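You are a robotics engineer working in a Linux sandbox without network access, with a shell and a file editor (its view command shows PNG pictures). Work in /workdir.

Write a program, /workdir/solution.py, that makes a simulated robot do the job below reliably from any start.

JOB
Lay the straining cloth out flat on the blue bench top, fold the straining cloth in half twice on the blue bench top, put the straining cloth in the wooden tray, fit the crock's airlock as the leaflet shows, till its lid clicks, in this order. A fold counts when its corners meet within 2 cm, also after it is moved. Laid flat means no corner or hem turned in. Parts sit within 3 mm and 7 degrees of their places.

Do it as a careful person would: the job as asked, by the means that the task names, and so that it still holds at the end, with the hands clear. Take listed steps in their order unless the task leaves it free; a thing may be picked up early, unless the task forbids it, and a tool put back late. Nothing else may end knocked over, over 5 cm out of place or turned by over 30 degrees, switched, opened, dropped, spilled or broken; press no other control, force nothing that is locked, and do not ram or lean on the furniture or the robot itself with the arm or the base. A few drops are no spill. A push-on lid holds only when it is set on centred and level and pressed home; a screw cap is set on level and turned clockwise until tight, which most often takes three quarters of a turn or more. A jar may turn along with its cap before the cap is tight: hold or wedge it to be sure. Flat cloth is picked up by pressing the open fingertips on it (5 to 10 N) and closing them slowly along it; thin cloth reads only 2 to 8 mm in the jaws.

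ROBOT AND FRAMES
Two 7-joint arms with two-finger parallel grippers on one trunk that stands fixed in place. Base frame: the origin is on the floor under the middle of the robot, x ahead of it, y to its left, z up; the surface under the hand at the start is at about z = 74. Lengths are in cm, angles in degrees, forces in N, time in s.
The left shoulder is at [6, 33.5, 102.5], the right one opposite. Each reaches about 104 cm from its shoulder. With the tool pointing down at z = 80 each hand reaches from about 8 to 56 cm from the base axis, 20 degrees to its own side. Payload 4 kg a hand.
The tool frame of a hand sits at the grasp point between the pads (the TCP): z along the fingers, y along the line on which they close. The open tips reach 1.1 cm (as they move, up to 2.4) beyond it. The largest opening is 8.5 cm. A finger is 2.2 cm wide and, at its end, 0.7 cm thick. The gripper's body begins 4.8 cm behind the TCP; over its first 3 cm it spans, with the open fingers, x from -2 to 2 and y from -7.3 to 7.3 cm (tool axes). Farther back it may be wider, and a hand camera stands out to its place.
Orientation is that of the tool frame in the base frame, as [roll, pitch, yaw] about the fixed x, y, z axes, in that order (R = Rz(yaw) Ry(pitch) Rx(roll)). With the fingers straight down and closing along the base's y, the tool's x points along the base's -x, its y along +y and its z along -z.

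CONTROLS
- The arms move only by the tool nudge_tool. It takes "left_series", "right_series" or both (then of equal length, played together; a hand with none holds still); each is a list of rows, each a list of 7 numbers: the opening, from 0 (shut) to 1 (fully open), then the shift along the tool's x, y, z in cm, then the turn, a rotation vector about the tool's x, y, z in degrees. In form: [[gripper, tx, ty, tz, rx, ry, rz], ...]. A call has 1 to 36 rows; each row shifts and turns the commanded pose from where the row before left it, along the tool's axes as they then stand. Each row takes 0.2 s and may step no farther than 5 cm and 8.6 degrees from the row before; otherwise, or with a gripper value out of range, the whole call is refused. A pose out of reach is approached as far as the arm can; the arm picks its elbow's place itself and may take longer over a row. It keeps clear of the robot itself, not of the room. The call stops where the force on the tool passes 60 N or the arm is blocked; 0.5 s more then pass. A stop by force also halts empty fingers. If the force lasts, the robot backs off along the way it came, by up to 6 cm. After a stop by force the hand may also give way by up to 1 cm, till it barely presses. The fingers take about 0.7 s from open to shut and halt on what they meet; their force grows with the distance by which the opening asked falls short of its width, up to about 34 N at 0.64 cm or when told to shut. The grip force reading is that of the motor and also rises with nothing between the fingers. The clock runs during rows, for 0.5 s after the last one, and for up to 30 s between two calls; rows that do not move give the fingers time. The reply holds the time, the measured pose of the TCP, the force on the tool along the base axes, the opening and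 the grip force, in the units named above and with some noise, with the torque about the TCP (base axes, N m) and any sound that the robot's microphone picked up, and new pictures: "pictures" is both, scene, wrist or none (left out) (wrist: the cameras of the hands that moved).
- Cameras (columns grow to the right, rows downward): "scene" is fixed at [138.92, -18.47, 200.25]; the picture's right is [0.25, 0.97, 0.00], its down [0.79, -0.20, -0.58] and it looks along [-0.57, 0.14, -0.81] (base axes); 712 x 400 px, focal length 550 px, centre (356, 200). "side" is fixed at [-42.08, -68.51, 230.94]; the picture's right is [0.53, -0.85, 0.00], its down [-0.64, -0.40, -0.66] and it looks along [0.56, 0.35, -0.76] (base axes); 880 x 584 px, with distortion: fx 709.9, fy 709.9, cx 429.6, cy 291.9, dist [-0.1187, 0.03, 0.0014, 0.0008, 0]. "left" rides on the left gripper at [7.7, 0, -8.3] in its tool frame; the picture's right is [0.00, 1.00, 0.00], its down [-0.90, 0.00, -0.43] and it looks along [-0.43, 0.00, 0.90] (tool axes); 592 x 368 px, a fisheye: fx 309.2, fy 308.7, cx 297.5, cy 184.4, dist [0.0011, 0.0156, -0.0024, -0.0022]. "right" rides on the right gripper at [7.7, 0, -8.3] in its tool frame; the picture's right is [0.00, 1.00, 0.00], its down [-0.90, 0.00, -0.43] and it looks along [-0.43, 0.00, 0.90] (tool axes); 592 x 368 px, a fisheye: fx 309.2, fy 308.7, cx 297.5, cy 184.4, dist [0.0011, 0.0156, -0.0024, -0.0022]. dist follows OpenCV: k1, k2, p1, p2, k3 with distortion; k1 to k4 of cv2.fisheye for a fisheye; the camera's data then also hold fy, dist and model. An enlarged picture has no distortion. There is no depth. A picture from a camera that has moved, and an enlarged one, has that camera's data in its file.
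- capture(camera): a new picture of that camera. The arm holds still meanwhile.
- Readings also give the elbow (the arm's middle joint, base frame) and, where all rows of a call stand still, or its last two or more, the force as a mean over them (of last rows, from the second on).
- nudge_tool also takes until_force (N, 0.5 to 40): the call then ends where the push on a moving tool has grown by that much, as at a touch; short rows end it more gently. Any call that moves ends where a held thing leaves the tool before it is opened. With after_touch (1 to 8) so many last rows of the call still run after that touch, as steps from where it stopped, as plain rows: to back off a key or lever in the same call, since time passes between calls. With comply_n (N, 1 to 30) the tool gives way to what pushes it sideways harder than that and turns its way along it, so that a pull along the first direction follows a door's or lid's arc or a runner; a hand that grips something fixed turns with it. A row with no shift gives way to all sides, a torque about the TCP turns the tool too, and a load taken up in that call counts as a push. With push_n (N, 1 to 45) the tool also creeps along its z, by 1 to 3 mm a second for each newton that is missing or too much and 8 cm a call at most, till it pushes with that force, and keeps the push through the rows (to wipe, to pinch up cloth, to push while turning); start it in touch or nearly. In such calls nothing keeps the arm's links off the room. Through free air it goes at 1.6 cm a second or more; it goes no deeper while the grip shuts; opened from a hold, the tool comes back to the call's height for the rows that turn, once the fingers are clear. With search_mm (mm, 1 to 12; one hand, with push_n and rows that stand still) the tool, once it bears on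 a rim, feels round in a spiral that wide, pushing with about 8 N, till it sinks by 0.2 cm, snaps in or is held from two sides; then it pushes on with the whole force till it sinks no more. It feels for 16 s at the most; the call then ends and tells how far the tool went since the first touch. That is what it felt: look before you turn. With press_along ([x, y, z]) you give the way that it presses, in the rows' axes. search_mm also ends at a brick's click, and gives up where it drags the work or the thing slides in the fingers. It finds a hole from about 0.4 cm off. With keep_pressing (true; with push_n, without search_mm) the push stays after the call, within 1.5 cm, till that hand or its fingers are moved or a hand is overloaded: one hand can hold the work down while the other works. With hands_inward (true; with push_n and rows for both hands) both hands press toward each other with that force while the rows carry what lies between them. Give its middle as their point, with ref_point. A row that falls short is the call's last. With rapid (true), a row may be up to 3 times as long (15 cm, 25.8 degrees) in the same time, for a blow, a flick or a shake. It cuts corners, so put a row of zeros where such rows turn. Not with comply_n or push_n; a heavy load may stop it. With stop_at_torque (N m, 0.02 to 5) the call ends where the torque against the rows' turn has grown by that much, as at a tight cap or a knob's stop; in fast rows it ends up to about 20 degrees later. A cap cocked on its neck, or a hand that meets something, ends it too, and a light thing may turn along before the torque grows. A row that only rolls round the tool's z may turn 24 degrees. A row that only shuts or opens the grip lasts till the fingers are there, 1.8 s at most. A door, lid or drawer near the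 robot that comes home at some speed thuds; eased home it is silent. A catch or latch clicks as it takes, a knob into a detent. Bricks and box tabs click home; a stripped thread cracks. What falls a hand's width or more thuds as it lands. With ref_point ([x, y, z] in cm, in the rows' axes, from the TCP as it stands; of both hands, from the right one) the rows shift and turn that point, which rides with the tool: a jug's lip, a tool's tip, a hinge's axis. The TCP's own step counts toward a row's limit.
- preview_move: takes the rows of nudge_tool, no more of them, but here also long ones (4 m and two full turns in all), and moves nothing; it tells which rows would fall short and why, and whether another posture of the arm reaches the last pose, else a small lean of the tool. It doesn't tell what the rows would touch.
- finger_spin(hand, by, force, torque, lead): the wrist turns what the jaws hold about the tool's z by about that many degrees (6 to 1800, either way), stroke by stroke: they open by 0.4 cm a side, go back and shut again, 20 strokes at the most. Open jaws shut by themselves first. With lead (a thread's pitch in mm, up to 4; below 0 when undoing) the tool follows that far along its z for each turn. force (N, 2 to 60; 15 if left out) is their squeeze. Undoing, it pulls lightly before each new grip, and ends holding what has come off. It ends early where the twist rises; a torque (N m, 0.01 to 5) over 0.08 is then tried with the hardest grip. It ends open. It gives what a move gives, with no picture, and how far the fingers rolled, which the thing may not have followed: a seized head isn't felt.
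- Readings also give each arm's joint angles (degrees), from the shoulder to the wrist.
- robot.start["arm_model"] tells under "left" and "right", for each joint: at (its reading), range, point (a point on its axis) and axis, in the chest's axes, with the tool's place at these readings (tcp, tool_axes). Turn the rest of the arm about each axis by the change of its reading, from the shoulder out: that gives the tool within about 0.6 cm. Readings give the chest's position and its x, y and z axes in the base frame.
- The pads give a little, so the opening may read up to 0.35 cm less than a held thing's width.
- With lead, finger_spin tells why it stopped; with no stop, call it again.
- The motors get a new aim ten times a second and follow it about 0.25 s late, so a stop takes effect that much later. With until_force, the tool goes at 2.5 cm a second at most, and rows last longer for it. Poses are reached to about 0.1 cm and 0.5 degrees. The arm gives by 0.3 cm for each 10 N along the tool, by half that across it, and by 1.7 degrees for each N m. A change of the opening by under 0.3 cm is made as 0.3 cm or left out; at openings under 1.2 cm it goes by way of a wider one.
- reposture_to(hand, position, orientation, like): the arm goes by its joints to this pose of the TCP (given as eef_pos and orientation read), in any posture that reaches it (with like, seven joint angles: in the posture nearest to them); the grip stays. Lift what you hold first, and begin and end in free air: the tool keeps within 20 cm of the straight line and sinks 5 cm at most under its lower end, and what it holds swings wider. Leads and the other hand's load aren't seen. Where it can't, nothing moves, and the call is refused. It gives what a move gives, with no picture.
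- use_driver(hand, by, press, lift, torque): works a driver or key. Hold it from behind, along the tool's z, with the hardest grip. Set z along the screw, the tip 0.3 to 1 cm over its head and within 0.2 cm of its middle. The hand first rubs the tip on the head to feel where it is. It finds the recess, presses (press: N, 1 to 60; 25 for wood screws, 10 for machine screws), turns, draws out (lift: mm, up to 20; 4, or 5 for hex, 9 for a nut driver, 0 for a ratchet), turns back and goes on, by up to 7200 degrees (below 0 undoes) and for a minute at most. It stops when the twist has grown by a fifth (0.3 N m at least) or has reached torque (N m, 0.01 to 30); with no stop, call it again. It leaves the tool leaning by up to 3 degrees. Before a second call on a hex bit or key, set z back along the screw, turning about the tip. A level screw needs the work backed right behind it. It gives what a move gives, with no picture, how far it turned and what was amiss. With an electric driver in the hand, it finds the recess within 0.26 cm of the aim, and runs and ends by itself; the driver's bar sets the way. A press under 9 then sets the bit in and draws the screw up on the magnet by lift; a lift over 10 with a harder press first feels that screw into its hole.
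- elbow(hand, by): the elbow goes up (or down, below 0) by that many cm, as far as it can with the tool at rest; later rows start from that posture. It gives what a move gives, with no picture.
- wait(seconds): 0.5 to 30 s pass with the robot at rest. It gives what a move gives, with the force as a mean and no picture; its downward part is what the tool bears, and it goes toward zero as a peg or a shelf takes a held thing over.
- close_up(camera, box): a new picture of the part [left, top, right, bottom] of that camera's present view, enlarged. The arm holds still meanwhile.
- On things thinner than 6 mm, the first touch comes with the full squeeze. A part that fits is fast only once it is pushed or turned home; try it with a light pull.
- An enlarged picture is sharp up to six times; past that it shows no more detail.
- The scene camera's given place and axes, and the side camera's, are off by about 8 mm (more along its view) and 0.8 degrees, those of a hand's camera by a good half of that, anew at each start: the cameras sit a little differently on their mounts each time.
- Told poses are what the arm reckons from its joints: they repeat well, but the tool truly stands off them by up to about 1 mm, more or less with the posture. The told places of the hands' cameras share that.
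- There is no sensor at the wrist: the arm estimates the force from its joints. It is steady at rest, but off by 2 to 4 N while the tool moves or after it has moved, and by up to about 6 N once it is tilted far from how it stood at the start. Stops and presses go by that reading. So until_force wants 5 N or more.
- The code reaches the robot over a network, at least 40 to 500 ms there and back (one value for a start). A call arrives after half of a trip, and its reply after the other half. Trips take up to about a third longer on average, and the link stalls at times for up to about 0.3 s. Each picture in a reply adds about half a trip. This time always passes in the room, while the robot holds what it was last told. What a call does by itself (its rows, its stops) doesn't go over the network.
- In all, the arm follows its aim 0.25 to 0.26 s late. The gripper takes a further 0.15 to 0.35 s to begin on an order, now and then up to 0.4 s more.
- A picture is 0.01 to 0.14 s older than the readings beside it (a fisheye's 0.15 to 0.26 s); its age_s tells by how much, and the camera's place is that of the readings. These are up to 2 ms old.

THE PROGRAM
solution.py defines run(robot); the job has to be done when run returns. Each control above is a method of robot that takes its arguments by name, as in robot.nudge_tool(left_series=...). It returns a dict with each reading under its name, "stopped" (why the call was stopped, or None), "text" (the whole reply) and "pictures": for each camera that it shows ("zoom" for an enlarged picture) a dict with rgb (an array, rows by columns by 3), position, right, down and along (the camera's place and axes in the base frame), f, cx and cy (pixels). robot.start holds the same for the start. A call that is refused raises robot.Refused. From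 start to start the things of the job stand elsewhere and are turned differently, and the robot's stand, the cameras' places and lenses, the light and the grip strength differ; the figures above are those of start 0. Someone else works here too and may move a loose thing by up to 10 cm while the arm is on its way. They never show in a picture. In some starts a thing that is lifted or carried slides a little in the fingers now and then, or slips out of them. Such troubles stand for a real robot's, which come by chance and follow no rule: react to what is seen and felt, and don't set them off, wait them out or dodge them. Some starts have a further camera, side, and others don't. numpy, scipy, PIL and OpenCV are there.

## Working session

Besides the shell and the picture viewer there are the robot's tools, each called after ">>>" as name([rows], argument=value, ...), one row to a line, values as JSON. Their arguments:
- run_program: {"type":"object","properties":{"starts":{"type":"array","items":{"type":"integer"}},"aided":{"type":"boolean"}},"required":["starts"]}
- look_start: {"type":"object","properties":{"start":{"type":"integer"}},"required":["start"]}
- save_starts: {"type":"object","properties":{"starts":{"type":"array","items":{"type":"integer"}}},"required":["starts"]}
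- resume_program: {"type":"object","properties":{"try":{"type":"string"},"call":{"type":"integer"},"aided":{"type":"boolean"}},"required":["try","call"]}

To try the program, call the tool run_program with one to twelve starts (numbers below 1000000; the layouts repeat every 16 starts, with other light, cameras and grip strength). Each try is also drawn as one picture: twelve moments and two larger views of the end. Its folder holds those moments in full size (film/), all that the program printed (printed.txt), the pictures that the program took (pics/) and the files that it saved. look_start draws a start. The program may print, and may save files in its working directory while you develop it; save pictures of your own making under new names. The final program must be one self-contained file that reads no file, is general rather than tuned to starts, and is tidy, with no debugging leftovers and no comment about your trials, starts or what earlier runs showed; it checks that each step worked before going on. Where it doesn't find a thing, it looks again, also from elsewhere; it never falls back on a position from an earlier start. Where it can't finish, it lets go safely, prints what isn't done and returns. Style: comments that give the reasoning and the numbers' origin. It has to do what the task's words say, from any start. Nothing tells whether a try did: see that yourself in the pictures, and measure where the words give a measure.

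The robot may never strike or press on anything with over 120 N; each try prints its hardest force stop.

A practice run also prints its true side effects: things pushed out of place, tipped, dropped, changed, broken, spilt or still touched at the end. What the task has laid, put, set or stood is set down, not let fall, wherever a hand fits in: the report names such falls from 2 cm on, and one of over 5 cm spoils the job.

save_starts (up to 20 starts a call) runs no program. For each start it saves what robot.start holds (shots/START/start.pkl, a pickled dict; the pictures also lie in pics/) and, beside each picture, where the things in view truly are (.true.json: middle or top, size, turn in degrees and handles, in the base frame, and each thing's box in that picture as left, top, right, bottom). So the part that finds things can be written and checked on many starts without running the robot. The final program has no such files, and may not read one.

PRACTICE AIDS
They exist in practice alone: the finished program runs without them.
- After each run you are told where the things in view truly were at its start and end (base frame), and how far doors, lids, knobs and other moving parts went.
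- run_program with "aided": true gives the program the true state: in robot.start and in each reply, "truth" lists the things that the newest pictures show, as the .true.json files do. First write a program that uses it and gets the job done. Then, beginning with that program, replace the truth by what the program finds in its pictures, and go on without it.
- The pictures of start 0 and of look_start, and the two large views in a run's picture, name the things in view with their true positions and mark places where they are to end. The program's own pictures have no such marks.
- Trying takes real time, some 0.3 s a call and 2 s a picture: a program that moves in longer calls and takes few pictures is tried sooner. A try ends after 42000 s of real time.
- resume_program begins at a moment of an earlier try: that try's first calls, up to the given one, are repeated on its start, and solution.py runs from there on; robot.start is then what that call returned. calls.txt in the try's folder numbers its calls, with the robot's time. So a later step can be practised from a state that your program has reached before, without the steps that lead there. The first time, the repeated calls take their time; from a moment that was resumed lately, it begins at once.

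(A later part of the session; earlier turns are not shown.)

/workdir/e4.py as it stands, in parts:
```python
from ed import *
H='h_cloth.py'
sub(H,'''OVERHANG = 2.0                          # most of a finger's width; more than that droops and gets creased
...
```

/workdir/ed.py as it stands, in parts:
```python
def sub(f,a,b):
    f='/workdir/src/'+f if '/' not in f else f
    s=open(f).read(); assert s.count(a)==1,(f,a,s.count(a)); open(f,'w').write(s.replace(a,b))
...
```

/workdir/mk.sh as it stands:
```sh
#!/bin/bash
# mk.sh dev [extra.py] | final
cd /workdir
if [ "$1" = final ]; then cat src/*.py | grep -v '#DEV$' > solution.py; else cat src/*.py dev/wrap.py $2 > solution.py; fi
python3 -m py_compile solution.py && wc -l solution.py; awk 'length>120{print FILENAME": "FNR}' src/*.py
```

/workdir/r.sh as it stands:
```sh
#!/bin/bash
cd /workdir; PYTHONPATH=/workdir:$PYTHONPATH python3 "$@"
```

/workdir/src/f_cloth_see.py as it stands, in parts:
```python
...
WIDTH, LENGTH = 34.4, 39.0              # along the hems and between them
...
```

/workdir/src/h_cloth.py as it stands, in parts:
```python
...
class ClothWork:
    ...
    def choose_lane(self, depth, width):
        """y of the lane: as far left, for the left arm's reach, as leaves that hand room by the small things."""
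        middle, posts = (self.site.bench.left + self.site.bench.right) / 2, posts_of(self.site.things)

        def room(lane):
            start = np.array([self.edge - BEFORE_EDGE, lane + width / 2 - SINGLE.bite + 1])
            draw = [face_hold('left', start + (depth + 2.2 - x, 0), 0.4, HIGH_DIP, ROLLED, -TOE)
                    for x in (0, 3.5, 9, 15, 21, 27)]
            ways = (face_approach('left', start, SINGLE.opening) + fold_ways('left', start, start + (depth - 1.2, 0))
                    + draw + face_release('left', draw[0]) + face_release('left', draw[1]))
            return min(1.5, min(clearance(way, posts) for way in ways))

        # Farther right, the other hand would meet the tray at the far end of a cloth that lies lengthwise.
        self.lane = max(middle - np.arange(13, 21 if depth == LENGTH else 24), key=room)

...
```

```bash
cd /workdir; cat src/b_arms.py src/g_site.py
```

```text
# -------------------------------------------------------------------------------------------------- motion

class Arms:
    """Turns waypoints in the base frame into the rows of nudge_tool, and keeps track of what was commanded."""

    # Above the crock and out of the other hand's way.
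    REST = {hand: Way(np.array([49.0, 31 * SIDE[hand], 102]), downward(), OPEN) for hand in HANDS}

    def __init__(self, robot):
        self.robot, self.last = robot, robot.start
        self.opening = {hand: min(OPEN, self.gap(hand)) for hand in HANDS}
        self.p, self.R, self.turn = {}, {}, {}
        for hand in HANDS:
            self.aim_from(hand, *self.pose(hand)[:2], roll=self.joints(hand)[6])

    def pose(self, hand):
        R = Rot.from_euler('xyz', self.last[hand + '_orientation'], degrees=True).as_matrix()
        return Way(np.array(self.last[hand + '_eef_pos'], float), R, self.gap(hand))

    def joints(self, hand):
        return np.array(self.last[hand + '_joint angles'], float)

    def gap(self, hand):
        return self.last[hand + '_finger_gap']

    def tip(self, hand):
        return self.p[hand] + TIP * self.R[hand][:, 2]

    def aim_from(self, hand, p, R, roll=None):
        """Take p and R as the commanded pose, with the roll that is nearest to the one so far."""
        turn = swing_and_roll(hand, R)
        roll = self.turn[hand][3] if roll is None else roll
        turn[3] = roll + wrap(turn[3] - roll)
        self.p[hand], self.R[hand], self.turn[hand] = p, R, turn

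    def shifted(self, hand, by, gap=None, rows=1):
        return Way(self.p[hand] + by, None, gap, rows)

    def raised(self, hand, z):
        rise = z - self.p[hand][2]
        return Way(eased(hand, Way(self.p[hand] + rise * UP, self.R[hand])).p) if rise > 0 else None

    def rows_to(self, ways, step):
        """Rows that take each hand straight to its waypoint, all hands arriving together."""
        ends, count = {}, 1
        for hand, way in ways.items():
            p = self.p[hand] if way.p is None else way.p
            turn = self.turn[hand] if way.R is None else swing_and_roll(hand, way.R)
            tenths = [from_swing_and_roll(hand, each) for each in np.linspace(self.turn[hand], turn, 11)]
            angle = 10 * max(map(angle_between, tenths, tenths[1:]))        # a row may turn 8.6 degrees
            count = max(count, way.rows, math.ceil(distance(p, self.p[hand]) / step), math.ceil(angle / 8.3))
            ends[hand] = (p, turn)
        rows = {hand: [] for hand in ways}
        for hand, (p, turn) in ends.items():
            if ways[hand].gap is not None:
                self.opening[hand] = float(np.clip(ways[hand].gap, 0, OPEN))
            for each in np.linspace(self.turn[hand], turn, count + 1)[1:]:
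                R = from_swing_and_roll(hand, each)
                rotation = Rot.from_matrix(self.R[hand].T @ R).as_rotvec(degrees=True)
                row = np.r_[self.opening[hand] / OPEN, self.R[hand].T @ (p - self.p[hand]) / count, rotation]
                rows[hand].append(row.tolist())
                self.R[hand] = R
            self.p[hand], self.turn[hand] = p, turn
        return rows

    def play(self, plan, step=4.8, **options):
        """Play a list of waypoints for each hand. Returns why the move ended early, if it did."""
        rows = {hand: [] for hand in plan}
        for ways in zip(*plan.values()):
            if any(ways):
                for hand, more in self.rows_to({hand: way or Way() for hand, way in zip(plan, ways)}, step).items():
                    rows[hand] += more
        count = len(next(iter(rows.values())))
        if not count:
            return None
        size = math.ceil(count / math.ceil(count / 36))
        for first in range(0, count, size):
            series = {hand + '_series': rows[hand][first:first + size] for hand in plan}
            self.last = self.robot.nudge_tool(**series, **options)
            stopped = self.last['stopped'] or ('out of reach' if 'out of reach' in self.last['text'] else None)
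            if stopped:
                break
        if stopped or 'push_n' in options:
            for hand in plan:
                p, R = self.pose(hand)[:2]
                # Along the tool the arm gives 0.3 cm for 10 N, and the pads a little more.
                give = 0.04 * (R[:, 2] @ self.last[hand + '_contact_force']) if 'push_n' in options else 0.0
                steady = angle_between(R, self.R[hand]) < 3
                self.aim_from(hand, p - give * R[:, 2], self.R[hand] if steady else R,
                              roll=None if steady else self.joints(hand)[6] - 40)
        return stopped

    def go(self, plan, step=4.8, within=0.6):
        """A move through free air, checked against the readings and corrected. Two degrees count as 1 cm."""
        stopped = self.play(plan, step)
        aims = {hand: Way(self.p[hand], self.R[hand]) for hand in plan}
        for attempt in range(4):
            if stopped:
                raise Trouble('a move was stopped: ' + stopped[:80])
            errors = {hand: max(distance(self.pose(hand).p, aim.p), (angle_between(self.pose(hand).R, aim.R) - 1) / 2)
                      for hand, aim in aims.items()}
            off = [hand for hand in plan if errors[hand] > within]
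            if not off:
                return
            if attempt == 3 or attempt and max(errors.values()) > 3:
                break
            if attempt:                                 # the first time, the arm may just be late
                for hand in off:
                    self.aim_from(hand, *self.pose(hand)[:2])
            stopped = self.play({hand: [aims[hand]] for hand in off}, min(step, 3))
        for hand in off:
            self.aim_from(hand, *self.pose(hand)[:2])
        if max(errors.values()) > 1.5:
            raise Trouble('the %s hand did not get where it should' % off[0])

    def lift_elbow(self, hand, beyond):
        """Elbows drift down and out, toward the wall, as the hands turn. The third joint tells how far."""
        if abs(self.joints(hand)[2]) > beyond:
            try:
                self.last = self.robot.elbow(hand=hand, by=30)
            except self.robot.Refused:
                pass

    def go_warily(self, plan, step=4.8):
        """Where the left arm reaches across, a sinking elbow flips its wrist, so it is lifted at every waypoint."""
        for ways in zip(*plan.values()):
            self.go({hand: [way._replace(rows=5)] for hand, way in zip(plan, ways)}, step, 1.5)
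            self.lift_elbow('left', 20)

    def flipped(self, hand):
        """Whether shoulder or wrist have gone over into a posture with less room."""
        q = self.joints(hand)
        return q[1] < 0 or q[5] < 0 or abs(q[2]) > 70

    def rest(self, hands=HANDS):
        """Up and back to the resting place, with the elbow up and the wrist bent down."""
        def way_home(hand):                             # a flipped arm would swing its elbow out on the way
            return [self.raised(hand, 98), None if self.flipped(hand) else self.REST[hand]]

        if self.play({hand: way_home(hand) for hand in hands}):
            for hand in hands:
                self.play({hand: way_home(hand)})
        for hand in hands:
            rest = self.REST[hand]
            if self.flipped(hand) or distance(self.pose(hand).p, rest.p) > 3:
                orientation = Rot.from_matrix(rest.R).as_euler('xyz', degrees=True).tolist()
                self.last = self.robot.reposture_to(hand=hand, position=rest.p.tolist(), orientation=orientation,
                                                    like=[0, 20, 0, 85, 0, 75, 0])
                self.aim_from(hand, *self.pose(hand)[:2], roll=0)
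            self.lift_elbow(hand, 35)

    def squeeze(self, hands):
        """On thin cloth the fingers often halt with a weak grip; easing them and shutting again gives the full one."""
        for _ in range(3):
            weak = [hand for hand in hands if self.last[hand + '_gripper_force'] < 18]
            if weak:
                self.play({hand: [Way(gap=max(0.33, self.gap(hand) + 0.08), rows=3), Way(gap=0, rows=3)]
                           for hand in weak})


# ------------------------------------------------------------------------------------------------ the bench

class Site:
    """The bench and what stands on it, as last seen."""

    def __init__(self, robot):
        self.arms = Arms(robot)
        self.eyes = Eyes(self.arms)
        self.bench = self.tray = self.heap = self.cloth_y = None
        self.things = {}

    def survey(self):
        """Find everything with both cameras, from further places if the first two don't show it all."""
        eyes = self.eyes
        for count, (x, y, turn) in enumerate([(52, 21, 90), (56, 21, 0), (66, 36, 0), (50, 36, 0), (66, 16, 0)]):
            eyes.aim({hand: eyes.viewpoint(hand, (x, y * SIDE[hand], 122), -turn * SIDE[hand]) for hand in HANDS})
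            for hand in HANDS:
                eyes.whole(hand)
            if count == 0:
                continue
            left, right = (eyes.calibrate(hand) for hand in HANDS)
            self.bench = bench = find_bench(left)
            if bench:
                self.tray = next(filter(None, (find_tray(picture, bench) for picture in right[::-1])), None)
                self.things = {}
                self.heap = self.cloth_in(right[-1], (bench.left + bench.right) / 2) or self.heap
            if bench and self.tray and self.heap:
                self.cloth_y = self.heap.centre[1]
                self.things = find_things(left, bench, [(*xy, 1.5, TOP + 4) for xy in self.heap.rim[::20]])
                if len(self.things) == len(LOOKS):
                    break
        if 'crock' not in self.things:
            raise Trouble('bench, tray, cloth and crock are not all to be seen')
        self.measure_edge()

    def measure_edge(self):
        """The fingers will work 3 mm from the bench's edge, so it is measured from close by."""
        for y in self.cloth_y + np.array([-16, -28, -4]):
            edge = self.bench.edge
            self.eyes.aim({'right': self.eyes.viewpoint('right', (edge + 8, y, TOP + 25), lean=10)})
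            picture = self.eyes.enlarged('right', (edge, y, TOP), 10)
            edge = edge_near(picture, edge, y + np.arange(-8, 8.1, 0.5), 2.5)
            if edge is not None:
                self.bench = self.bench._replace(edge=edge)
                return
        raise Trouble("the bench's edge is not to be seen")

    def posts(self):
        return posts_of(self.things) + tray_posts(self.tray)

    def cloth_in(self, picture, y, z=TOP + 0.1):
        """The cloth on the bench around y, if the picture shows it."""
        edge, right, left = self.bench
        plan = Plan(picture, (edge + 21, y), 27, z)
        posts = posts_of(self.things)
        if self.tray:
            posts += tray_posts(self.tray) + [(*self.tray.centre, TRAY_SIDE / 2, TRAY_TOP)]
        xs, ys = np.moveaxis(plan.points, -1, 0)
        leaflet = (xs > edge + LEAFLET - 1) & (ys > (left + right) / 2 + 6)
        overhang = (xs > edge - 4.5) & (plan.light > 0)     # the floor and the robot's stand are darker than the top
        mask = cloth_mask(plan, ((xs > edge) | overhang) & (ys > right + 0.3) & ~leaflet & ~plan.hidden_by(posts))
        return None if mask is None else Cloth(plan, mask)

    def see_cloth(self):
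        """The cloth from above, with the camera turned and set off so that its fingers are out of the way."""
        edge, right, left = self.bench
        places = [self.cloth_y, right + 63, right + 35]
        while places:
            y = places.pop(0)
            self.eyes.aim({'left': Arms.REST['left'],
                           'right': self.eyes.viewpoint('right', (edge + 19, y - 12, TOP + 52), 90)})
            picture = self.eyes.enlarged('right', (edge + 21, y, TOP), 27)
            cloth = self.cloth_in(picture, y)
            if cloth is None:
                continue
            if abs(cloth.rim[:, 1] - y).max() > 26 and abs(cloth.centre[1] - y) > 3 and places:
                places[0] = cloth.centre[1]             # it runs out of the picture
                continue
            # From this height the camera's tilt is worth 3 mm; the bench's edge in the same picture takes it out.
            covered = cloth.plan.points[cloth.mask & (cloth.plan.points[..., 0] < edge + 2), 1]
            free = [line for line in y + np.arange(-26, 26, 0.5) if not (abs(covered - line) < 1.5).any()]
            seen = edge_near(picture, edge, free, 1.2) if len(free) > 8 else None
            if seen is not None:
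                picture.position[0] += edge - seen
            self.cloth_y = cloth.centre[1]
            return self.cloth_in(picture, y, TOP + (0.1 if cloth.open > 0.45 else 0.6)) or cloth
        raise Trouble('the cloth is not to be seen on the bench')

    def see_things(self, skip, gap=OPEN):
        """Find the crock and the small things anew, from two sides."""
        edge, _, left = self.bench
        pictures = []
        for x, y in ((18, -44), (24, -22)):
            self.eyes.aim({'left': self.eyes.viewpoint('left', (edge + x, left + y, 122))._replace(gap=gap)})
            pictures.append(self.eyes.whole('left'))
        things = find_things(pictures, self.bench, skip=skip)
        if 'crock' not in things:
            raise Trouble('the crock is not to be seen')
        self.things = things

    def see_tray(self):
        """Find the tray anew, first where it should be. Returns the picture."""
        edge, right, _ = self.bench
        for x, y in (self.tray.centre, (edge + 42, right + 25), (edge + 28, right + 45)):
            self.eyes.aim({'left': Arms.REST['left'], 'right': self.eyes.viewpoint('right', (x - 9, y, 122))})
            picture = self.eyes.whole('right')
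            tray = find_tray(picture, self.bench)
            if tray:
                self.tray = tray
                return picture
        raise Trouble('the tray is not to be seen')

    def move_tray(self, centre, angle, avoid=None):
        """Slide the tray by its left wall, taking hold away from the points to avoid. Returns a picture of it."""
        arms = self.arms
        for _ in range(4):
            picture = self.see_tray()
            tray = self.tray
            if distance(tray.centre, centre) < 2.5 and abs(tray.angle - angle) < 8:
                return picture

            def wall(along, centre=tray.centre, angle=tray.angle):
                return centre + spun((along, (tray.size[1] - TRAY_WALL) / 2), angle)

            along = -6 if avoid is None else max((-6, -9, -3, 0),
                                                 key=lambda along: min(3.5, distance(avoid, wall(along)).min()))
            start, end = wall(along), wall(along, centre, angle)
            lean = min(range(0, 41, 2), key=lambda lean: sum(strain('right', above(xy, 1.6, downward(turn, lean)))
                                                             for xy, turn in ((start, tray.angle), (end, angle))))
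            R = downward(tray.angle, lean)
            arms.go({'right': [eased('right', above(start, 20, R, 3.4)), above(start, 5, R, 3.4)]})
            if not arms.play({'right': [above(start, 1.6, R, 3.4)]}, 0.5, until_force=10):
                arms.play({'right': [Way(gap=0), Way()]})
            if abs(arms.gap('right') - TRAY_WALL) < 0.5:
                ways = [above(wall(along, tray.centre + (centre - tray.centre) * k, turn), 1.75, downward(turn, lean))
                        for k, turn in zip(np.linspace(0, 1, 5), np.linspace(tray.angle, angle, 5))]
                if not arms.play({'right': ways + [above(end, 1.6, ways[-1].R)]}, 2.2):
                    self.tray = tray._replace(centre=np.array(centre), angle=angle)
            arms.play({'right': [Way(gap=3.0), Way(), arms.raised('right', TOP + 10)]}, 3)
        raise Trouble('the tray could not be moved')
```

```bash
cd /workdir; cat src/f_cloth_see.py; cat mock2.py
```

```text
# ------------------------------------------------------------------------------------------ seeing the cloth

WIDTH, LENGTH = 34.4, 39.0              # along the hems and between them
STRIPE = 3.9                            # from a hem to the middle of its pair of stripes
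WHOLE = [(LENGTH, WIDTH), (WIDTH, LENGTH)]

# Corners go near left, near right, far right, far left. size is (depth, width), as it should be. The tips are
# where the cloth comes nearest to the corners, the gaps how near, and spill how far it sticks out of the rectangle.
Outline = namedtuple('Outline', 'corners angle size tips gaps spill')


def sides_of(outline):
    """Lengths of the near, right, far and left side."""
    return distance(outline.corners, np.roll(outline.corners, -1, 0))


def cloth_mask(plan, allowed):
    """The largest patch of cream with red stripes, out to the sharpest edge round it."""
    allowed = allowed & plan.seen
    stripes = plan.coloured((30, 70), 0.3) & allowed
    burnt = plan.rgb[..., :2].min(2) > 243              # in a bright picture the cream turns white
    pale = (plan.warm > 0.05) & (plan.strength < 0.42) & (abs(plan.red) < 0.16) & (plan.light > -0.7) | burnt
    patches = plan.morph(pale & allowed | stripes, cv2.MORPH_CLOSE, 0.3)
    patches = plan.morph(patches, cv2.MORPH_OPEN, 0.4)          # without the joints of the floor
    core = largest(plan.morph(ndi.binary_fill_holes(patches), cv2.MORPH_OPEN, 1.0))
    if (core & pale).sum() < 50 * plan.density ** 2:
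        return None
    # Glare turns the blue top grey, so only what is nearly as warm as the cloth, or clearly blue, is sure.
    cream, zone = np.percentile(plan.warm[core & pale], 60), plan.morph(core, cv2.MORPH_DILATE, 1.6)
    markers = np.zeros(core.shape, np.int32)
    wood = plan.morph(plan.coloured((5, 28), 0.45), cv2.MORPH_OPEN, 0.5)
    markers[(plan.warm < cream - 0.28) | wood | ~allowed | ~zone] = 1
    sure = pale & (plan.warm > cream - 0.09) | burnt | stripes
    markers[plan.morph(sure & patches & zone, cv2.MORPH_ERODE, 0.1)] = 2
    grown = cv2.watershed(np.ascontiguousarray(plan.rgb), markers) == 2
    return ndi.binary_fill_holes(largest(plan.morph(grown, cv2.MORPH_OPEN, 0.2)))


def corner_near(picture, guess, *sides):
    """The place near guess from which two edges of the cloth run along sides. Where none shows, guess itself."""
    plan, places, steps = Plan(picture, guess, 7, TOP + 0.2), guess + grid(2.5, 0.1), []
    cream = np.clip((plan.warm + 0.28) / 0.5, 0, 1)     # 0 on the blue top
    for along, inward in (sides, sides[::-1]):
        line = places[:, None] + np.outer(np.arange(0.3, 2.8, 0.3), along)
        step = plan.at(cream, line + 0.2 * inward) - plan.at(cream, line - 0.2 * inward)
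        steps.append((step * plan.at(plan.seen, line)).mean(1))
    best = np.argmax(sum(steps))
    return places[best] if min(step[best] for step in steps) > 0.2 else guess


class Cloth:
    """The cloth as one picture shows it."""

    def __init__(self, plan, mask):
        self.plan, self.mask = plan, mask
        self.open = mask.sum() / plan.density ** 2 / (WIDTH * LENGTH)
        self.centre = plan.points[mask].mean(0)
        self.rim = plan.rim(mask)
        red = plan.coloured((30, 70), 0.3) & plan.morph(mask, cv2.MORPH_ERODE, 0.2)
        self.stripes = plan.points[::2, ::2][red[::2, ::2]]

    def outline(self, sizes):
        """The rectangle of one of the sizes that most of the rim and the stripes agree with.

        The far side counts for less: it is the one that was held last, and may be turned in.
        """
        line, best = np.arange(-60, 60, 0.1), None

        def tally(places, blur):
            return ndi.gaussian_filter1d(np.histogram(places, np.r_[line, 60])[0].astype(float), blur * 10)

        for angle in np.arange(-45, 45, 0.5):
            rim, stripes = (spun(points - self.centre, -angle) for points in (self.rim, self.stripes))
            rims, reds = [tally(each, 0.4) for each in rim.T], [tally(each, 0.9) for each in stripes.T]
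            for size in sizes:
                score, middle = 0, []
                for span, edges, red, trust in zip(size, rims, reds, (0.5, 1)):
                    def at(values, offset):
                        return np.interp(line + offset, line, values)

                    below = np.cumsum(edges)
                    outside = at(below, -span / 2 - 1) + below[-1] - at(below, span / 2 + 1)
                    votes = at(edges, -span / 2) + trust * at(edges, span / 2) - 0.08 * outside
                    if span == LENGTH:
                        votes += at(red, STRIPE - span / 2) + at(red, span / 2 - STRIPE)
                    score += votes.max()
                    middle.append(line[votes.argmax()] + 0.05)
                if best is None or score > best[0]:
                    best = (score, angle, np.array(size), np.array(middle))
        _, angle, size, middle = best
        rim = spun(self.rim - self.centre, -angle) - middle
        corners = np.array([self.corner(size / 2 - rim * signs, size) * -signs + size / 2 * signs
                            for signs in np.array([(-1, 1), (-1, -1), (1, -1), (1, 1)])])
        corners = self.centre + spun(corners + middle, angle)
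        tips = self.rim[distance(self.rim[:, None], corners).argmin(0)]
        return Outline(corners, angle, size, tips, distance(tips, corners), (abs(rim) - size / 2).max())

    def front(self, depth):
        """An outline from the near side alone, which holds even where another side is turned in."""
        def straight_part(angle):
            x = spun(self.rim, -angle)[:, 0]
            lines = x.min() + np.arange(0, 3, 0.1)
            votes = np.exp(-((x[:, None] - lines) / 0.5) ** 2).sum(0)
            return votes.max(), angle, lines[votes.argmax()]

        _, angle, line = max(map(straight_part, np.arange(-30, 30, 0.5)))
        x, y = spun(self.rim, -angle).T
        strip, near = y[abs(x - line - 1.75) < 1.25], []
        for end, inward in ((strip.max(), -1), (strip.min(), 1)):
            beside = x[(abs(y - end - 4 * inward) < 2) & (x < line + 2.5)]
            near.append((np.median(beside) if len(beside) else line, end))
        corners = spun(np.r_[near, np.array(near[::-1]) + (depth, 0)], angle)
        tips = self.rim[distance(self.rim[:, None], corners).argmin(0)]
        return Outline(corners, angle, np.array([depth, np.ptp(strip)]), tips, distance(tips, corners), 0.0)

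    @staticmethod
    def corner(rim, size):
        """Where the two sides meet, with the rim given from the rectangle's corner inward. Cloth shears a little."""
        corner = np.zeros(2)
        for axis in (0, 1):
            along, off = rim[:, 1 - axis], rim[:, axis]
            near = (along > 2.5) & (along < min(14, size[1 - axis] - 2.5)) & (abs(off) < 2)
            if near.sum() > 70:
                line = np.polyfit(along[near], off[near], 1)
                if abs(line[0]) < 0.15 and np.std(off[near] - np.polyval(line, along[near])) < 0.2:
                    corner[axis] = line[1]
        return corner

    def hem_ends(self):
        """Both ends of the longest run of stripes that shows, left one first, with the way it runs there."""
        if len(self.stripes) < 20:
            return None
        tree = linkage(self.stripes, 'single')
        runs = fcluster(tree, max(4.5, tree[-1, 2] - 0.01), 'distance')     # two hems at most; folds hide a few cm
        found = []
        for run in set(runs):
            points = self.stripes[runs == run]
            apart = distance(points[:, None], points[None])
            ends = [(points[apart[end] < 2.5].mean(0), unit(points[end] - points[apart[end] < 6].mean(0)))
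                    for end in np.unravel_index(apart.argmax(), apart.shape)]
            found.append((apart.max(), sorted(ends, key=lambda end: -end[0][1])))
        length, ends = max(found, key=lambda each: each[0])
        return ends if length > 10 else None


import sys,pickle,json,types,collections
from dv import *
import kin,t4,builtins
import dv; G=dv.__dict__
G["peek"]=G["note"]=G["wrists"]=G["_cloth"]=lambda *a:None; G["corner_near"]=lambda p,g,*a:g
NAMES={'crock':'cider crock','ring':'green neck ring','lid':'red airlock lid','block':'drilled block','bung':'rubber bung','cup':'airlock cup','float':'yellow float'}
LIM=np.array([175,126,175,145,175,117,175])
def where():
    f=sys._getframe(2); n=[]
    while f and f.f_code.co_name!='run':
        if f.f_code.co_name not in('play','go','go_warily','aim','<lambda>','g'): n.append(f.f_code.co_name)
        f=f.f_back
    return n[0] if n else 'run'
class Mock:
    class Refused(Exception): pass
    def __init__(s,i):
        s.T=pickle.load(open('/tmp/layouts.pkl','rb'))[i]; s.start=pickle.load(open('shots/%d/start.pkl'%i,'rb')); s.st=dict(s.start,stopped=None,text='snap'); s.bad=collections.defaultdict(float); s.times=collections.defaultdict(float)
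        s.q={h:np.array(s.start[h+'_joint angles']) for h in HANDS}; tb=s.T['blue bench top_top']['top']; s.bench=Bench(tb[0]-34.8,tb[1]-62.8,tb[1]+62.8)
        s.things={n:np.array(s.T[m]['centre'][:2]) for n,m in NAMES.items()}; s.solid=0.3; s.site=None; s.name=None; s.lane=0; s.lanes=[]
    def flag(s,k,v):
        if v>0: s.bad[k]=max(s.bad[k],round(float(v),1))
    def nudge_tool(s,**k):
        json.dumps(k); w=where(); hs=[h for h in HANDS if h+'_series' in k]; n=len(k[hs[0]+'_series']); assert 0<n<=36
        if w=='insert' and 'until_force' in k: pass
        cur={h:Way(np.array(s.st[h+'_eef_pos']),Rot.from_euler('xyz',s.st[h+'_orientation'],degrees=True).as_matrix(),s.st[h+'_finger_gap']) for h in HANDS}
        s.st['stopped']=None
        if w=='pinch_pass' and 'until_force' in k: n=max(1,n-3); s.st['stopped']='touch'
        for j in range(n):
            for h in hs:
                r=k[h+'_series'][j]; assert 0<=r[0]<=1 and np.linalg.norm(r[1:4])<=5 and np.linalg.norm(r[4:])<=8.6,r
                c=cur[h]; cur[h]=c=Way(c.p+c.R@r[1:4],c.R@Rot.from_rotvec(r[4:],degrees=True).as_matrix(),r[0]*8.5)
                q0=s.q[h]; s.q[h]=t4.ik(h,q0,c.p,c.R); e=distance(kin.fk(h,s.q[h])[0],c.p)*3
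                s.flag((w,h,'ik'),e-1); s.flag((w,h,'jump'),abs(s.q[h]-q0).max()-45)
                for a in range(7): s.flag((w,h,'j%d'%(a+1)),abs(s.q[h][a])-LIM[a])
                if s.site and s.site.tray and w not in('insert','seat_home','push'):
                    s.flag((w,h,'things'),0.7-clearance(c,posts_of({a:b for a,b in s.site.things.items() if a!=s.name})))
                    if w!='move_tray': s.flag((w,h,'tray'),0.2-clearance(c,tray_posts(s.site.tray)))
                    if os.environ.get('T') and w!='move_tray' and clearance(c,tray_posts(s.site.tray))<0.2:
                        C,r=hand_balls(c); Pp=np.array(tray_posts(s.site.tray)); d=np.hypot(np.maximum(0,distance(C[:,None,:2],Pp[None,:,:2])-1.2),np.maximum(0,C[:,None,2]-TRAY_TOP))-r[:,None]; b=d.min(1).argmin()
                        builtins.print(w,h,'ball',b,(C[b]-np.r_[s.site.tray.centre,TRAY_TOP]).round(1),r[b],d.min().round(1))
                C,r=hand_balls(c); C,r=C[[3,4,8,9]+list(range(10,18))],r[[3,4,8,9]+list(range(10,18))]
                dx,dz=s.bench.edge-C[:,0],C[:,2]-TOP
                s.flag((w,h,'bench'),0.1-(np.where((dx>0)&(dz>0),np.hypot(dx,dz),np.maximum(dx,dz))-r).min())
                P=kin.fk(h,s.q[h])[2]; s.flag((w,h,'wall'),P[3:,1].max()+3-s.bench.left)
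                s.flag((w,h,'trunk'),16-np.hypot(*P[5,:2]))
            s.flag((w,'hands'),1-arms_apart(arm_balls('left',cur['left']),arm_balls('right',cur['right'])))
        for h in hs:
            s.st[h+'_eef_pos']=list(cur[h].p); s.st[h+'_orientation']=list(Rot.from_matrix(cur[h].R).as_euler('xyz',degrees=True)); s.st[h+'_joint angles']=list(s.q[h])
            solid={'move_tray':0.75}.get(w,0.3) if s.name is None else width_of(PARTS[s.name])
            s.st[h+'_finger_gap']=max(solid,cur[h].gap); s.st[h+'_gripper_force']=22
        if os.environ.get('V'): builtins.print('%-16s'%w,*['%s %s p%s ey%.0f'%(h[0],s.q[h].round().astype(int).tolist(),cur[h].p.round().astype(int).tolist(),kin.fk(h,s.q[h])[2][3,1]) for h in hs])
        dt=n*0.2+0.75; s.st['time']+=dt; s.times[w]+=dt; assert s.st['time']<1200,s.out[:5]; return dict(s.st)
    def reposture_to(s,hand,position,orientation,like):
        s.flag(('reposture',hand,str(s.q[hand].round())),1); s.q[hand]=kin.ik(hand,like,np.array(position),downward(),40)[0]
        s.st[hand+'_eef_pos']=position; s.st[hand+'_orientation']=orientation; s.st[hand+'_joint angles']=list(s.q[hand]); return dict(s.st)
    def elbow(s,hand,by):
        s.q[hand]=t4.elbow_up(hand,s.q[hand]); s.st[hand+'_joint angles']=list(s.q[hand]); s.st['time']+=2; s.times['elbow']+=2; return dict(s.st)
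    def capture(s,camera): s.st['time']+=0.6; return s.start
    def close_up(s,camera,box): s.st['time']+=0.6; return {'pictures':{'zoom':s.start['pictures'][camera]}}
class FakeCloth:
    def __init__(s,centre,size,angle=0,open=1,gaps=(0,0,0,0)):
        s.centre=np.array(centre,float); s.size=np.array(size,float); s.angle=angle; s.open=open; s.gaps=np.array(gaps,float); s.mask=np.zeros((2,2),bool); s.points=np.zeros((2,2,2)); s.plan=s
        s.corners=s.centre+spun(np.array([(-1,1),(-1,-1),(1,-1),(1,1)])*s.size/2,angle)
        s.rim=np.concatenate([np.linspace(s.corners[k-1],s.corners[k],100) for k in range(4)])
    def at(s,m,p): return (abs(spun(p-s.centre,-s.angle))<s.size/2).all(-1)*1.0
    def outline(s,sizes):
        c=s.corners.copy(); tips=np.array([p+unit(s.centre-p)*g for p,g in zip(c,s.gaps)]); return Outline(c,s.angle,s.size,tips,s.gaps,0)
    def front(s,depth): return s.outline(0)
    def hem_ends(s): return [(s.centre+(3,8),np.array([0,1.])),(s.centre+(-2,-8),np.array([0,-1.]))]
def trial(i,deep):
    M=Mock(i); b=M.bench; e=b.edge; t=M.T['wooden tray_top']; tray=Tray(np.array(t['top'][:2]),wrap(t['yaw'],90),np.array([26.5,26.5]))
    heap=FakeCloth(M.T['straining cloth']['centre'][:2],(17,19),0,0.24)
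    G['find_bench']=lambda p:b; G['find_tray']=lambda p,_:M.site.tray if M.site else tray; G['edge_near']=lambda *a:e
    G['find_things']=lambda p,b,known=(),skip=():{a:c for a,c in M.things.items() if a not in skip}
    Eyes.calibrate=lambda s,h:s.plain[h][1:]
    Site.cloth_in=lambda s,*a:(setattr(M,'site',s),M.cloth)[1]; M.cloth=heap
    D,W=(LENGTH,WIDTH) if deep else (WIDTH,LENGTH)
    def seq(lane):
        yield FakeCloth((e+22,lane),(D,W),10,0.6,(9,2,4,12))
        yield FakeCloth((e+22,lane),(W,D),-5,0.7,(2,9,12,4))
        yield FakeCloth((e+22,lane),(D,W),-5,0.8,(3,3,9,9))
        yield FakeCloth((e+22,lane),(D,W),4,0.9,(1,1,3,3))
        yield FakeCloth((e+D/2+1.5,lane),(D,W),0,1,(1.3,1.3,1.3,1.3))
        yield FakeCloth((e+D/2+1.5,lane),(D,W))
    def hook(name,after,before=None):
        f=getattr(ClothWork,name+'0',getattr(ClothWork,name)); setattr(ClothWork,name+'0',f)
        def g(s,*a,**k):
            r=f(s,*a,**k); after(s,r,*a); return r
        g.__name__=name; setattr(ClothWork,name,g)
    def chosen(s,r,*a):
        M.lanes.append(round(s.lane-b.left+62.8)); M.lane=s.lane
        if not hasattr(M,'seq'): M.seq=seq(s.lane)
    def nxt(s,r,*a): M.cloth=next(M.seq)
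    def slid(s,r,spots,pivot,target,turn):
        c=M.cloth; size,ang=c.size,c.angle+turn
        if abs(ang)>45: size,ang=size[::-1],wrap(ang,90)
        M.cloth=FakeCloth(target+spun(c.centre-pivot,turn),size,ang,c.open,c.gaps)
    def let(s,r,*a):
        if sys._getframe(2).f_code.co_name=='fold':
            c=M.cloth; M.cloth=FakeCloth(c.centre+spun((c.size[0]/4,0),c.angle),c.size*(0.5,1),c.angle)
    hook('turn_back',lambda s,r,o,k:k==3 and nxt(s,r)); hook('choose_lane',chosen); hook('pinch_pass',nxt); hook('face_pass',nxt); hook('slide',slid); hook('let_go_of_faces',let)
    ClothWork.check_in_tray=lambda *a:None
    def locate(s,guess,edges,reach,rise=0,axis=UP,**k):
        s.eyes.enlarged('left',guess,4); return Circle(guess,axis,0.2 if guess[2]<82 and abs(M.axes[M.name][2])<0.5 else 0.9)
    Airlock.locate=locate
    rng=np.random.default_rng(i); M.axes={n:UP for n in PARTS}
    if M.T['airlock cup']['tilt']>45: M.axes['cup']=np.r_[heading(-6) if i==2 else unit(M.things['float']-M.things['cup']),0]
    if os.environ.get('FALL'):
        for n in ('bung','cup','float','lid'): M.axes[n]=np.r_[heading(rng.uniform(0,360)),0]
    G['lying']=lambda plan,name:(np.r_[M.things[name],plan.z],M.axes[name]*(1 if name in('cup','bung') else rng.choice([-1,1])))
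    G['upside_down']=lambda p,c,name:M.axes[name][2]<-0.5
    t0=getattr(Airlock,'t0',Airlock.shift_part); Airlock.t0=t0
    def g(s,name,middle,axis,R0,xy,R1):
        r=t0(s,name,middle,axis,R0,xy,R1); M.axes[name]=R1@R0.T@M.axes[name]; M.things[name]=xy; return r
    Airlock.shift_part=g
    l0=getattr(Airlock,'l0',Airlock.lying_cup_grip); Airlock.l0=l0
    def g(s,*a):
        r=l0(s,*a); M.out.append(('cup cost',round(r[0],1))); return r
    Airlock.lying_cup_grip=g
    f0=getattr(Airlock,'f0',Airlock.fit); Airlock.f0=f0
    def fit(s,name): M.name=name; f0(s,name)
    Airlock.fit=fit
    G['print']=lambda *a,**k:M.out.append(a); M.out=[]
    if os.environ.get('NOCLOTH'): G['put_cloth_away']=lambda *a:None
    run(M)
    import builtins
    builtins.print(i,'edge %.1f yb %.0f lane %.0f t %.0f'%(e,b.left-62.8,M.lane-b.left+62.8,M.st['time']),M.lanes[-5:],[o for o in M.out if o[0] not in('lane','sunk','MISSES','SIDES','FRONT','FAR')][:3],'\n    ',' '.join('%s=%s'%('.'.join(k),v) for k,v in M.bad.items()),flush=True)
    return M
if __name__=='__main__':
    from multiprocessing import Pool
    def one(a): 
        M=trial(*a); return dict(M.times)
    with Pool(os.cpu_count()) as p: r=p.map(one,[(i,int(sys.argv[1])) for i in (map(int,sys.argv[2:]) if sys.argv[2:] else range(15))])
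    print({k:round(v) for k,v in r[0].items()})
```

```bash
cd /workdir; T=1 OMP_NUM_THREADS=1 ./r.sh mock2.py 1 12 0 2>&1 | grep -v "^let_go \|^pinch" | awk '{k=$1" "$2" "$4; if(c[k]++<3)print}' | head -60
```

```text
draw_by_faces left ball 15 [-2. 14.  2.] 2.6 -0.8
let_go_of_faces left ball 15 [-2. 14.  2.] 2.6 -0.8
let_go_of_faces left ball 15 [-2. 13.  2.] 2.6 -0.7
let_go_of_faces left ball 15 [-2. 13.  2.] 2.6 -0.7
0 edge 37.2 yb -10 lane -13 t 681 [-13, -13, -13, -13, -13] [('Done.',)] 
     pinch.hands=0.6 draw_by_faces.left.tray=1.0 let_go_of_faces.left.tray=1.0
draw_by_faces left ball 15 [-2. 14.  1.] 2.6 -1.4
draw_by_faces left ball 15 [-2. 14. -0.] 2.6 -2.3
12 edge 42.2 yb -10 lane -13 t 684 [-13, -13, -13, -13, -13] [('Done.',)] 
     draw_by_faces.left.tray=2.5 let_go_of_faces.left.tray=3.1
{'survey': 7, 'measure_edge': 2, 'see_tray': 16, 'move_tray': 35, 'see_cloth': 57, 'pinch': 47, 'pinch_pass': 59, 'let_go': 9, 'slide': 67, 'take_corners': 58, 'elbow': 22, 'draw_by_faces': 32, 'let_go_of_faces': 22, 'rest': 22, 'turn_back': 51, 'fold': 25, 'see_things': 4, 'come_over': 19, 'grip': 24, 'fit': 18, 'sight': 6, 'insert': 24, 'seat_home': 16, 'push': 11, 'run': 2}
```

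```bash
cd /workdir; grep -n "LEAFLET" src/*.py | head; python3 - <<'E'
from ed import *
sub('h_cloth.py','''        # Farther right, the other hand would meet the tray at the far end of a cloth that lies lengthwise.
        self.lane = max(middle - np.arange(13, 21 if depth == LENGTH else 24), key=room)''','''        # The right half of the bench is free, and 6 cm more; that has to hold the cloth, or the tray once it is
        # folded. Farther right, the other hand would meet the tray at the far end of a cloth that lies lengthwise.
        self.lane = max(middle - np.arange(13 if width > 25 else 7, 21 if depth == LENGTH else 24), key=room)''')
E
cat ed.py; OMP_NUM_THREADS=1 ./r.sh mock2.py 1 2>&1 | cut -c1-330
```

```text
src/d_find.py:5:BENCH_LENGTH, BENCH_DEPTH, LEAFLET = 125.6, 69.6, 43.0
src/d_find.py:115:    centre, half, density = (bench.edge + LEAFLET / 2 + 2, bench.left - 35), np.array([LEAFLET / 2 + 6, 37]), 5
src/d_find.py:137:        score *= (x > bench.edge) & (x < bench.edge + LEAFLET - 1) & (y < bench.left)
src/g_site.py:59:        leaflet = (xs > edge + LEAFLET - 1) & (ys > (left + right) / 2 + 6)
src/i_airlock.py:103:        room = (np.minimum(bench.left + 2 - y, bench.edge + LEAFLET - x + (z - TOP) / 2) - radii).min()
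def sub(f,a,b):
    f='/workdir/src/'+f if '/' not in f else f
    s=open(f).read(); assert s.count(a)==1,(f,a,s.count(a)); open(f,'w').write(s.replace(a,b))
def between(f,a,b,new):
    f='/workdir/src/'+f if '/' not in f else f
    s=open(f).read(); assert s.count(a)==1,(f,a,s.count(a)); i=s.index(a); j=s.index(b,i+1) if b else len(s); open(f,'w').write(s[:i]+new+s[j:])
2 edge 37.2 yb -5 lane -7 t 698 [-18, -8, -8, -7, -7] [('cup cost', 0.3), ('Done.',)] 
     pinch.hands=0.6 let_go.right.tray=0.8 let_go_of_faces.right.tray=0.2 turn_back.right.tray=1.7
0 edge 37.2 yb -10 lane -7 t 685 [-13, -7, -7, -7, -7] [('Done.',)] 
     pinch.hands=0.6
3 edge 37.2 yb -5 lane -8 t 684 [-16, -9, -9, -8, -8] [('Done.',)] 
     pinch.hands=0.4 turn_back.right.tray=0.9
1 edge 32.2 yb 0 lane -8 t 686 [-16, -9, -9, -8, -8] [('Done.',)] 
     reposture.left.[132. -37. 103.  76.  12.  84.  67.]=1.0 pinch.hands=0.1 let_go.right.tray=0.3 draw_by_faces.right.tray=0.2 let_go_of_faces.right.tray=0.2 turn_back.right.tray=0.9
4 edge 37.2 yb 0 lane -7 t 681 [-18, -9, -9, -7, -7] [('Done.',)] 
     pinch.hands=0.0 let_go.right.tray=0.8 let_go_of_faces.right.tray=0.3 turn_back.right.tray=1.8
6 edge 32.2 yb 0 lane -14 t 682 [-20, -15, -15, -14, -14] [('Done.',)] 
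     let_go.right.tray=1.3 pinch.hands=0.2 pinch_pass.right.tray=0.2 draw_by_faces.right.tray=0.7 let_go_of_faces.right.tray=1.0 turn_back.right.tray=1.5
7 edge 42.2 yb 5 lane -7 t 690 [-13, -7, -7, -7, -7] [('cup cost', 0.3), ('Done.',)] 
     grip.left.things=0.2
5 edge 37.2 yb 0 lane -7 t 682 [-18, -10, -10, -7, -7] [('Done.',)] 
     pinch.hands=0.0 let_go.right.tray=0.8 let_go_of_faces.right.tray=0.3 turn_back.right.tray=1.8
8 edge 37.2 yb -10 lane -7 t 686 [-13, -7, -7, -7, -7] [('Done.',)] 
     pinch.hands=0.6
10 edge 37.2 yb 0 lane -8 t 685 [-17, -9, -9, -8, -8] [('Done.',)] 
     survey.left.wall=0.0 let_go.right.tray=0.5 turn_back.right.tray=1.2
9 edge 37.2 yb -10 lane -7 t 687 [-13, -7, -7, -7, -7] [('Done.',)] 
     pinch.hands=0.6
11 edge 32.2 yb -15 lane -8 t 689 [-16, -8, -8, -8, -8] [('Done.',)] 
     pinch.hands=2.6 let_go.right.tray=0.3 turn_back.right.tray=0.9
12 edge 42.2 yb -10 lane -7 t 686 [-13, -7, -7, -7, -7] [('Done.',)] 
     draw_by_faces.left.tray=1.7 let_go_of_faces.left.tray=1.7
14 edge 42.2 yb -5 lane -9 t 686 [-20, -16, -16, -9, -9] [('Done.',)] 
     let_go.right.tray=0.7 let_go_of_faces.left.things=0.7 turn_back.right.tray=1.8 draw_by_faces.left.tray=1.0 let_go_of_faces.left.tray=1.0
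13 edge 32.2 yb -5 lane -7 t 687 [-18, -10, -10, -7, -7] [('Done.',)] 
     let_go.right.tray=1.0 pinch.hands=2.2 draw_by_faces.right.tray=0.1 let_go_of_faces.right.tray=0.7 turn_back.right.tray=1.6
{'survey': 7, 'measure_edge': 2, 'see_tray': 15, 'move_tray': 37, 'see_cloth': 57, 'pinch': 47, 'pinch_pass': 59, 'let_go': 9, 'slide': 69, 'take_corners': 58, 'elbow': 24, 'draw_by_faces': 32, 'let_go_of_faces': 22, 'rest': 21, 'turn_back': 51, 'fold': 25, 'see_things': 4, 'come_over': 18, 'grip': 24, 'fit': 16, 'sight': 6, 'in
```

```bash
cd /workdir; cp -r src src_018; cat > dev/x18.py <<'E'

class Airlock:
    def __init__(s, site): pass
    def fit(s, name): pass
CLOTH_CAP, CAP = 640, 680
E
printf '\nCLOTH_CAP, CAP = 12, 12\n' > dev/xc.py; ./mk.sh dev dev/xc.py; ls runs | tail -3
```

```text
2125 solution.py
017_start44
017_start45
017_start47
```

>>> run_program(starts=[3], aided=true)

```text
start 3: the program ran to its end; ended at 15 s after 9 calls; force stops 0; side effects: none; picture: runs/018_start3/film.png
truly, at the start (base frame, cm): straining cloth middle [57.8, -1.9, 76.2], its own corners [[50.2, 4.1, 74.1], [47.2, -5.3, 76.2], [59.1, -11.5, 74.1], [57.9, 4.8, 76.3]], 23% lying open; blue bench top top [72.0, -4.9, 74.0], turned -90.0 degrees; wooden tray top [62.3, -39.1, 74.4], turned -114.0 degrees; cider crock middle [71.4, 21.3, 81.6], turned -75.0 degrees; green neck ring middle [47.1, 11.1, 74.5], turned 108.0 degrees; rubber bung middle [60.1, 36.0, 75.4], turned -54.0 degrees; airlock cup middle [64.5, 46.6, 77.5], turned 21.0 degrees; yellow float middle [51.4, 26.3, 76.0], turned -74.0 degrees; red airlock lid middle [53.3, 46.1, 75.1], turned -59.0 degrees; wooden tray middle [62.3, -39.1, 75.7], turned -114.0 degrees; drilled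 block middle [45.5, 36.1, 75.5], turned -90.0 degrees
truly, at the end (base frame, cm): straining cloth middle [57.8, -1.9, 76.2], its own corners [[50.2, 4.1, 74.1], [47.2, -5.3, 76.2], [59.1, -11.5, 74.1], [57.9, 4.8, 76.3]], 23% lying open; blue bench top top [72.0, -4.9, 74.0], turned -90.0 degrees; wooden tray top [62.3, -39.1, 74.4], turned -114.0 degrees; cider crock middle [71.4, 21.3, 81.6], turned -75.0 degrees; green neck ring middle [47.1, 11.1, 74.5], turned 108.0 degrees; rubber bung middle [60.1, 36.0, 75.4], turned -54.0 degrees; airlock cup middle [64.5, 46.6, 77.5], turned 21.0 degrees; yellow float middle [51.4, 26.3, 76.0], turned -74.0 degrees; red airlock lid middle [53.3, 46.1, 75.1], turned -59.0 degrees; drilled block middle [45.5, 36.1, 75.5], turned -90.0 degrees; wooden tray middle [62.3, -39.1, 75.7], turned -114.0 degrees
```

>>> run_program(starts=[7], aided=true)

```text
start 7: the program ran to its end; ended at 18 s after 7 calls; force stops 0; side effects: none; picture: runs/019_start7/film.png
truly, at the start (base frame, cm): straining cloth middle [58.1, 9.5, 76.1], its own corners [[50.3, 13.6, 74.1], [47.1, 5.1, 75.0], [62.4, -2.1, 74.1], [58.1, 13.5, 77.2]], 24% lying open; blue bench top top [77.0, 5.1, 74.0], turned -90.0 degrees; wooden tray top [70.4, -31.6, 74.4], turned -63.0 degrees; cider crock middle [70.5, 38.8, 81.6], turned -137.0 degrees; green neck ring middle [56.1, 38.1, 74.5], turned 173.0 degrees; rubber bung middle [54.9, 57.5, 75.4], turned 16.0 degrees; airlock cup middle [55.3, 25.8, 75.7], turned -164.0 degrees; yellow float middle [57.1, 21.6, 76.0], turned 119.0 degrees; red airlock lid middle [67.2, 55.2, 75.1], turned -23.0 degrees; drilled block middle [50.5, 46.1, 75.5], turned -90.0 degrees
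truly, at the end (base frame, cm): straining cloth middle [58.1, 9.5, 76.1], its own corners [[50.3, 13.6, 74.1], [47.1, 5.1, 75.0], [62.4, -2.1, 74.1], [58.1, 13.5, 77.2]], 24% lying open; blue bench top top [77.0, 5.1, 74.0], turned -90.0 degrees; wooden tray top [70.4, -31.6, 74.4], turned -63.0 degrees; cider crock middle [70.5, 38.8, 81.6], turned -137.0 degrees; green neck ring middle [56.1, 38.1, 74.5], turned 173.0 degrees; rubber bung middle [54.9, 57.5, 75.4], turned 16.0 degrees; airlock cup middle [55.3, 25.8, 75.7], turned -164.0 degrees; yellow float middle [57.1, 21.6, 76.0], turned 119.0 degrees; red airlock lid middle [67.2, 55.2, 75.1], turned -23.0 degrees; wooden tray middle [70.4, -31.6, 75.7], turned -63.0 degrees; drilled block middle [50.5, 46.1, 75.5], turned -90.0 degrees
```

```bash
cd /workdir; ls -ld --time-style=full-iso runs/01[89]* runs/02* 2>/dev/null
```

```text
drwxr-xr-x 4 agent agent 4096 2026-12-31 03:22:48.974124127 +0000 runs/018_start3
drwxr-xr-x 4 agent agent 4096 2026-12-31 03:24:32.674119470 +0000 runs/019_start7
```

```bash
cd /workdir; mv src_018 src_020; ./mk.sh dev dev/x18.py
```

```text
2128 solution.py
```

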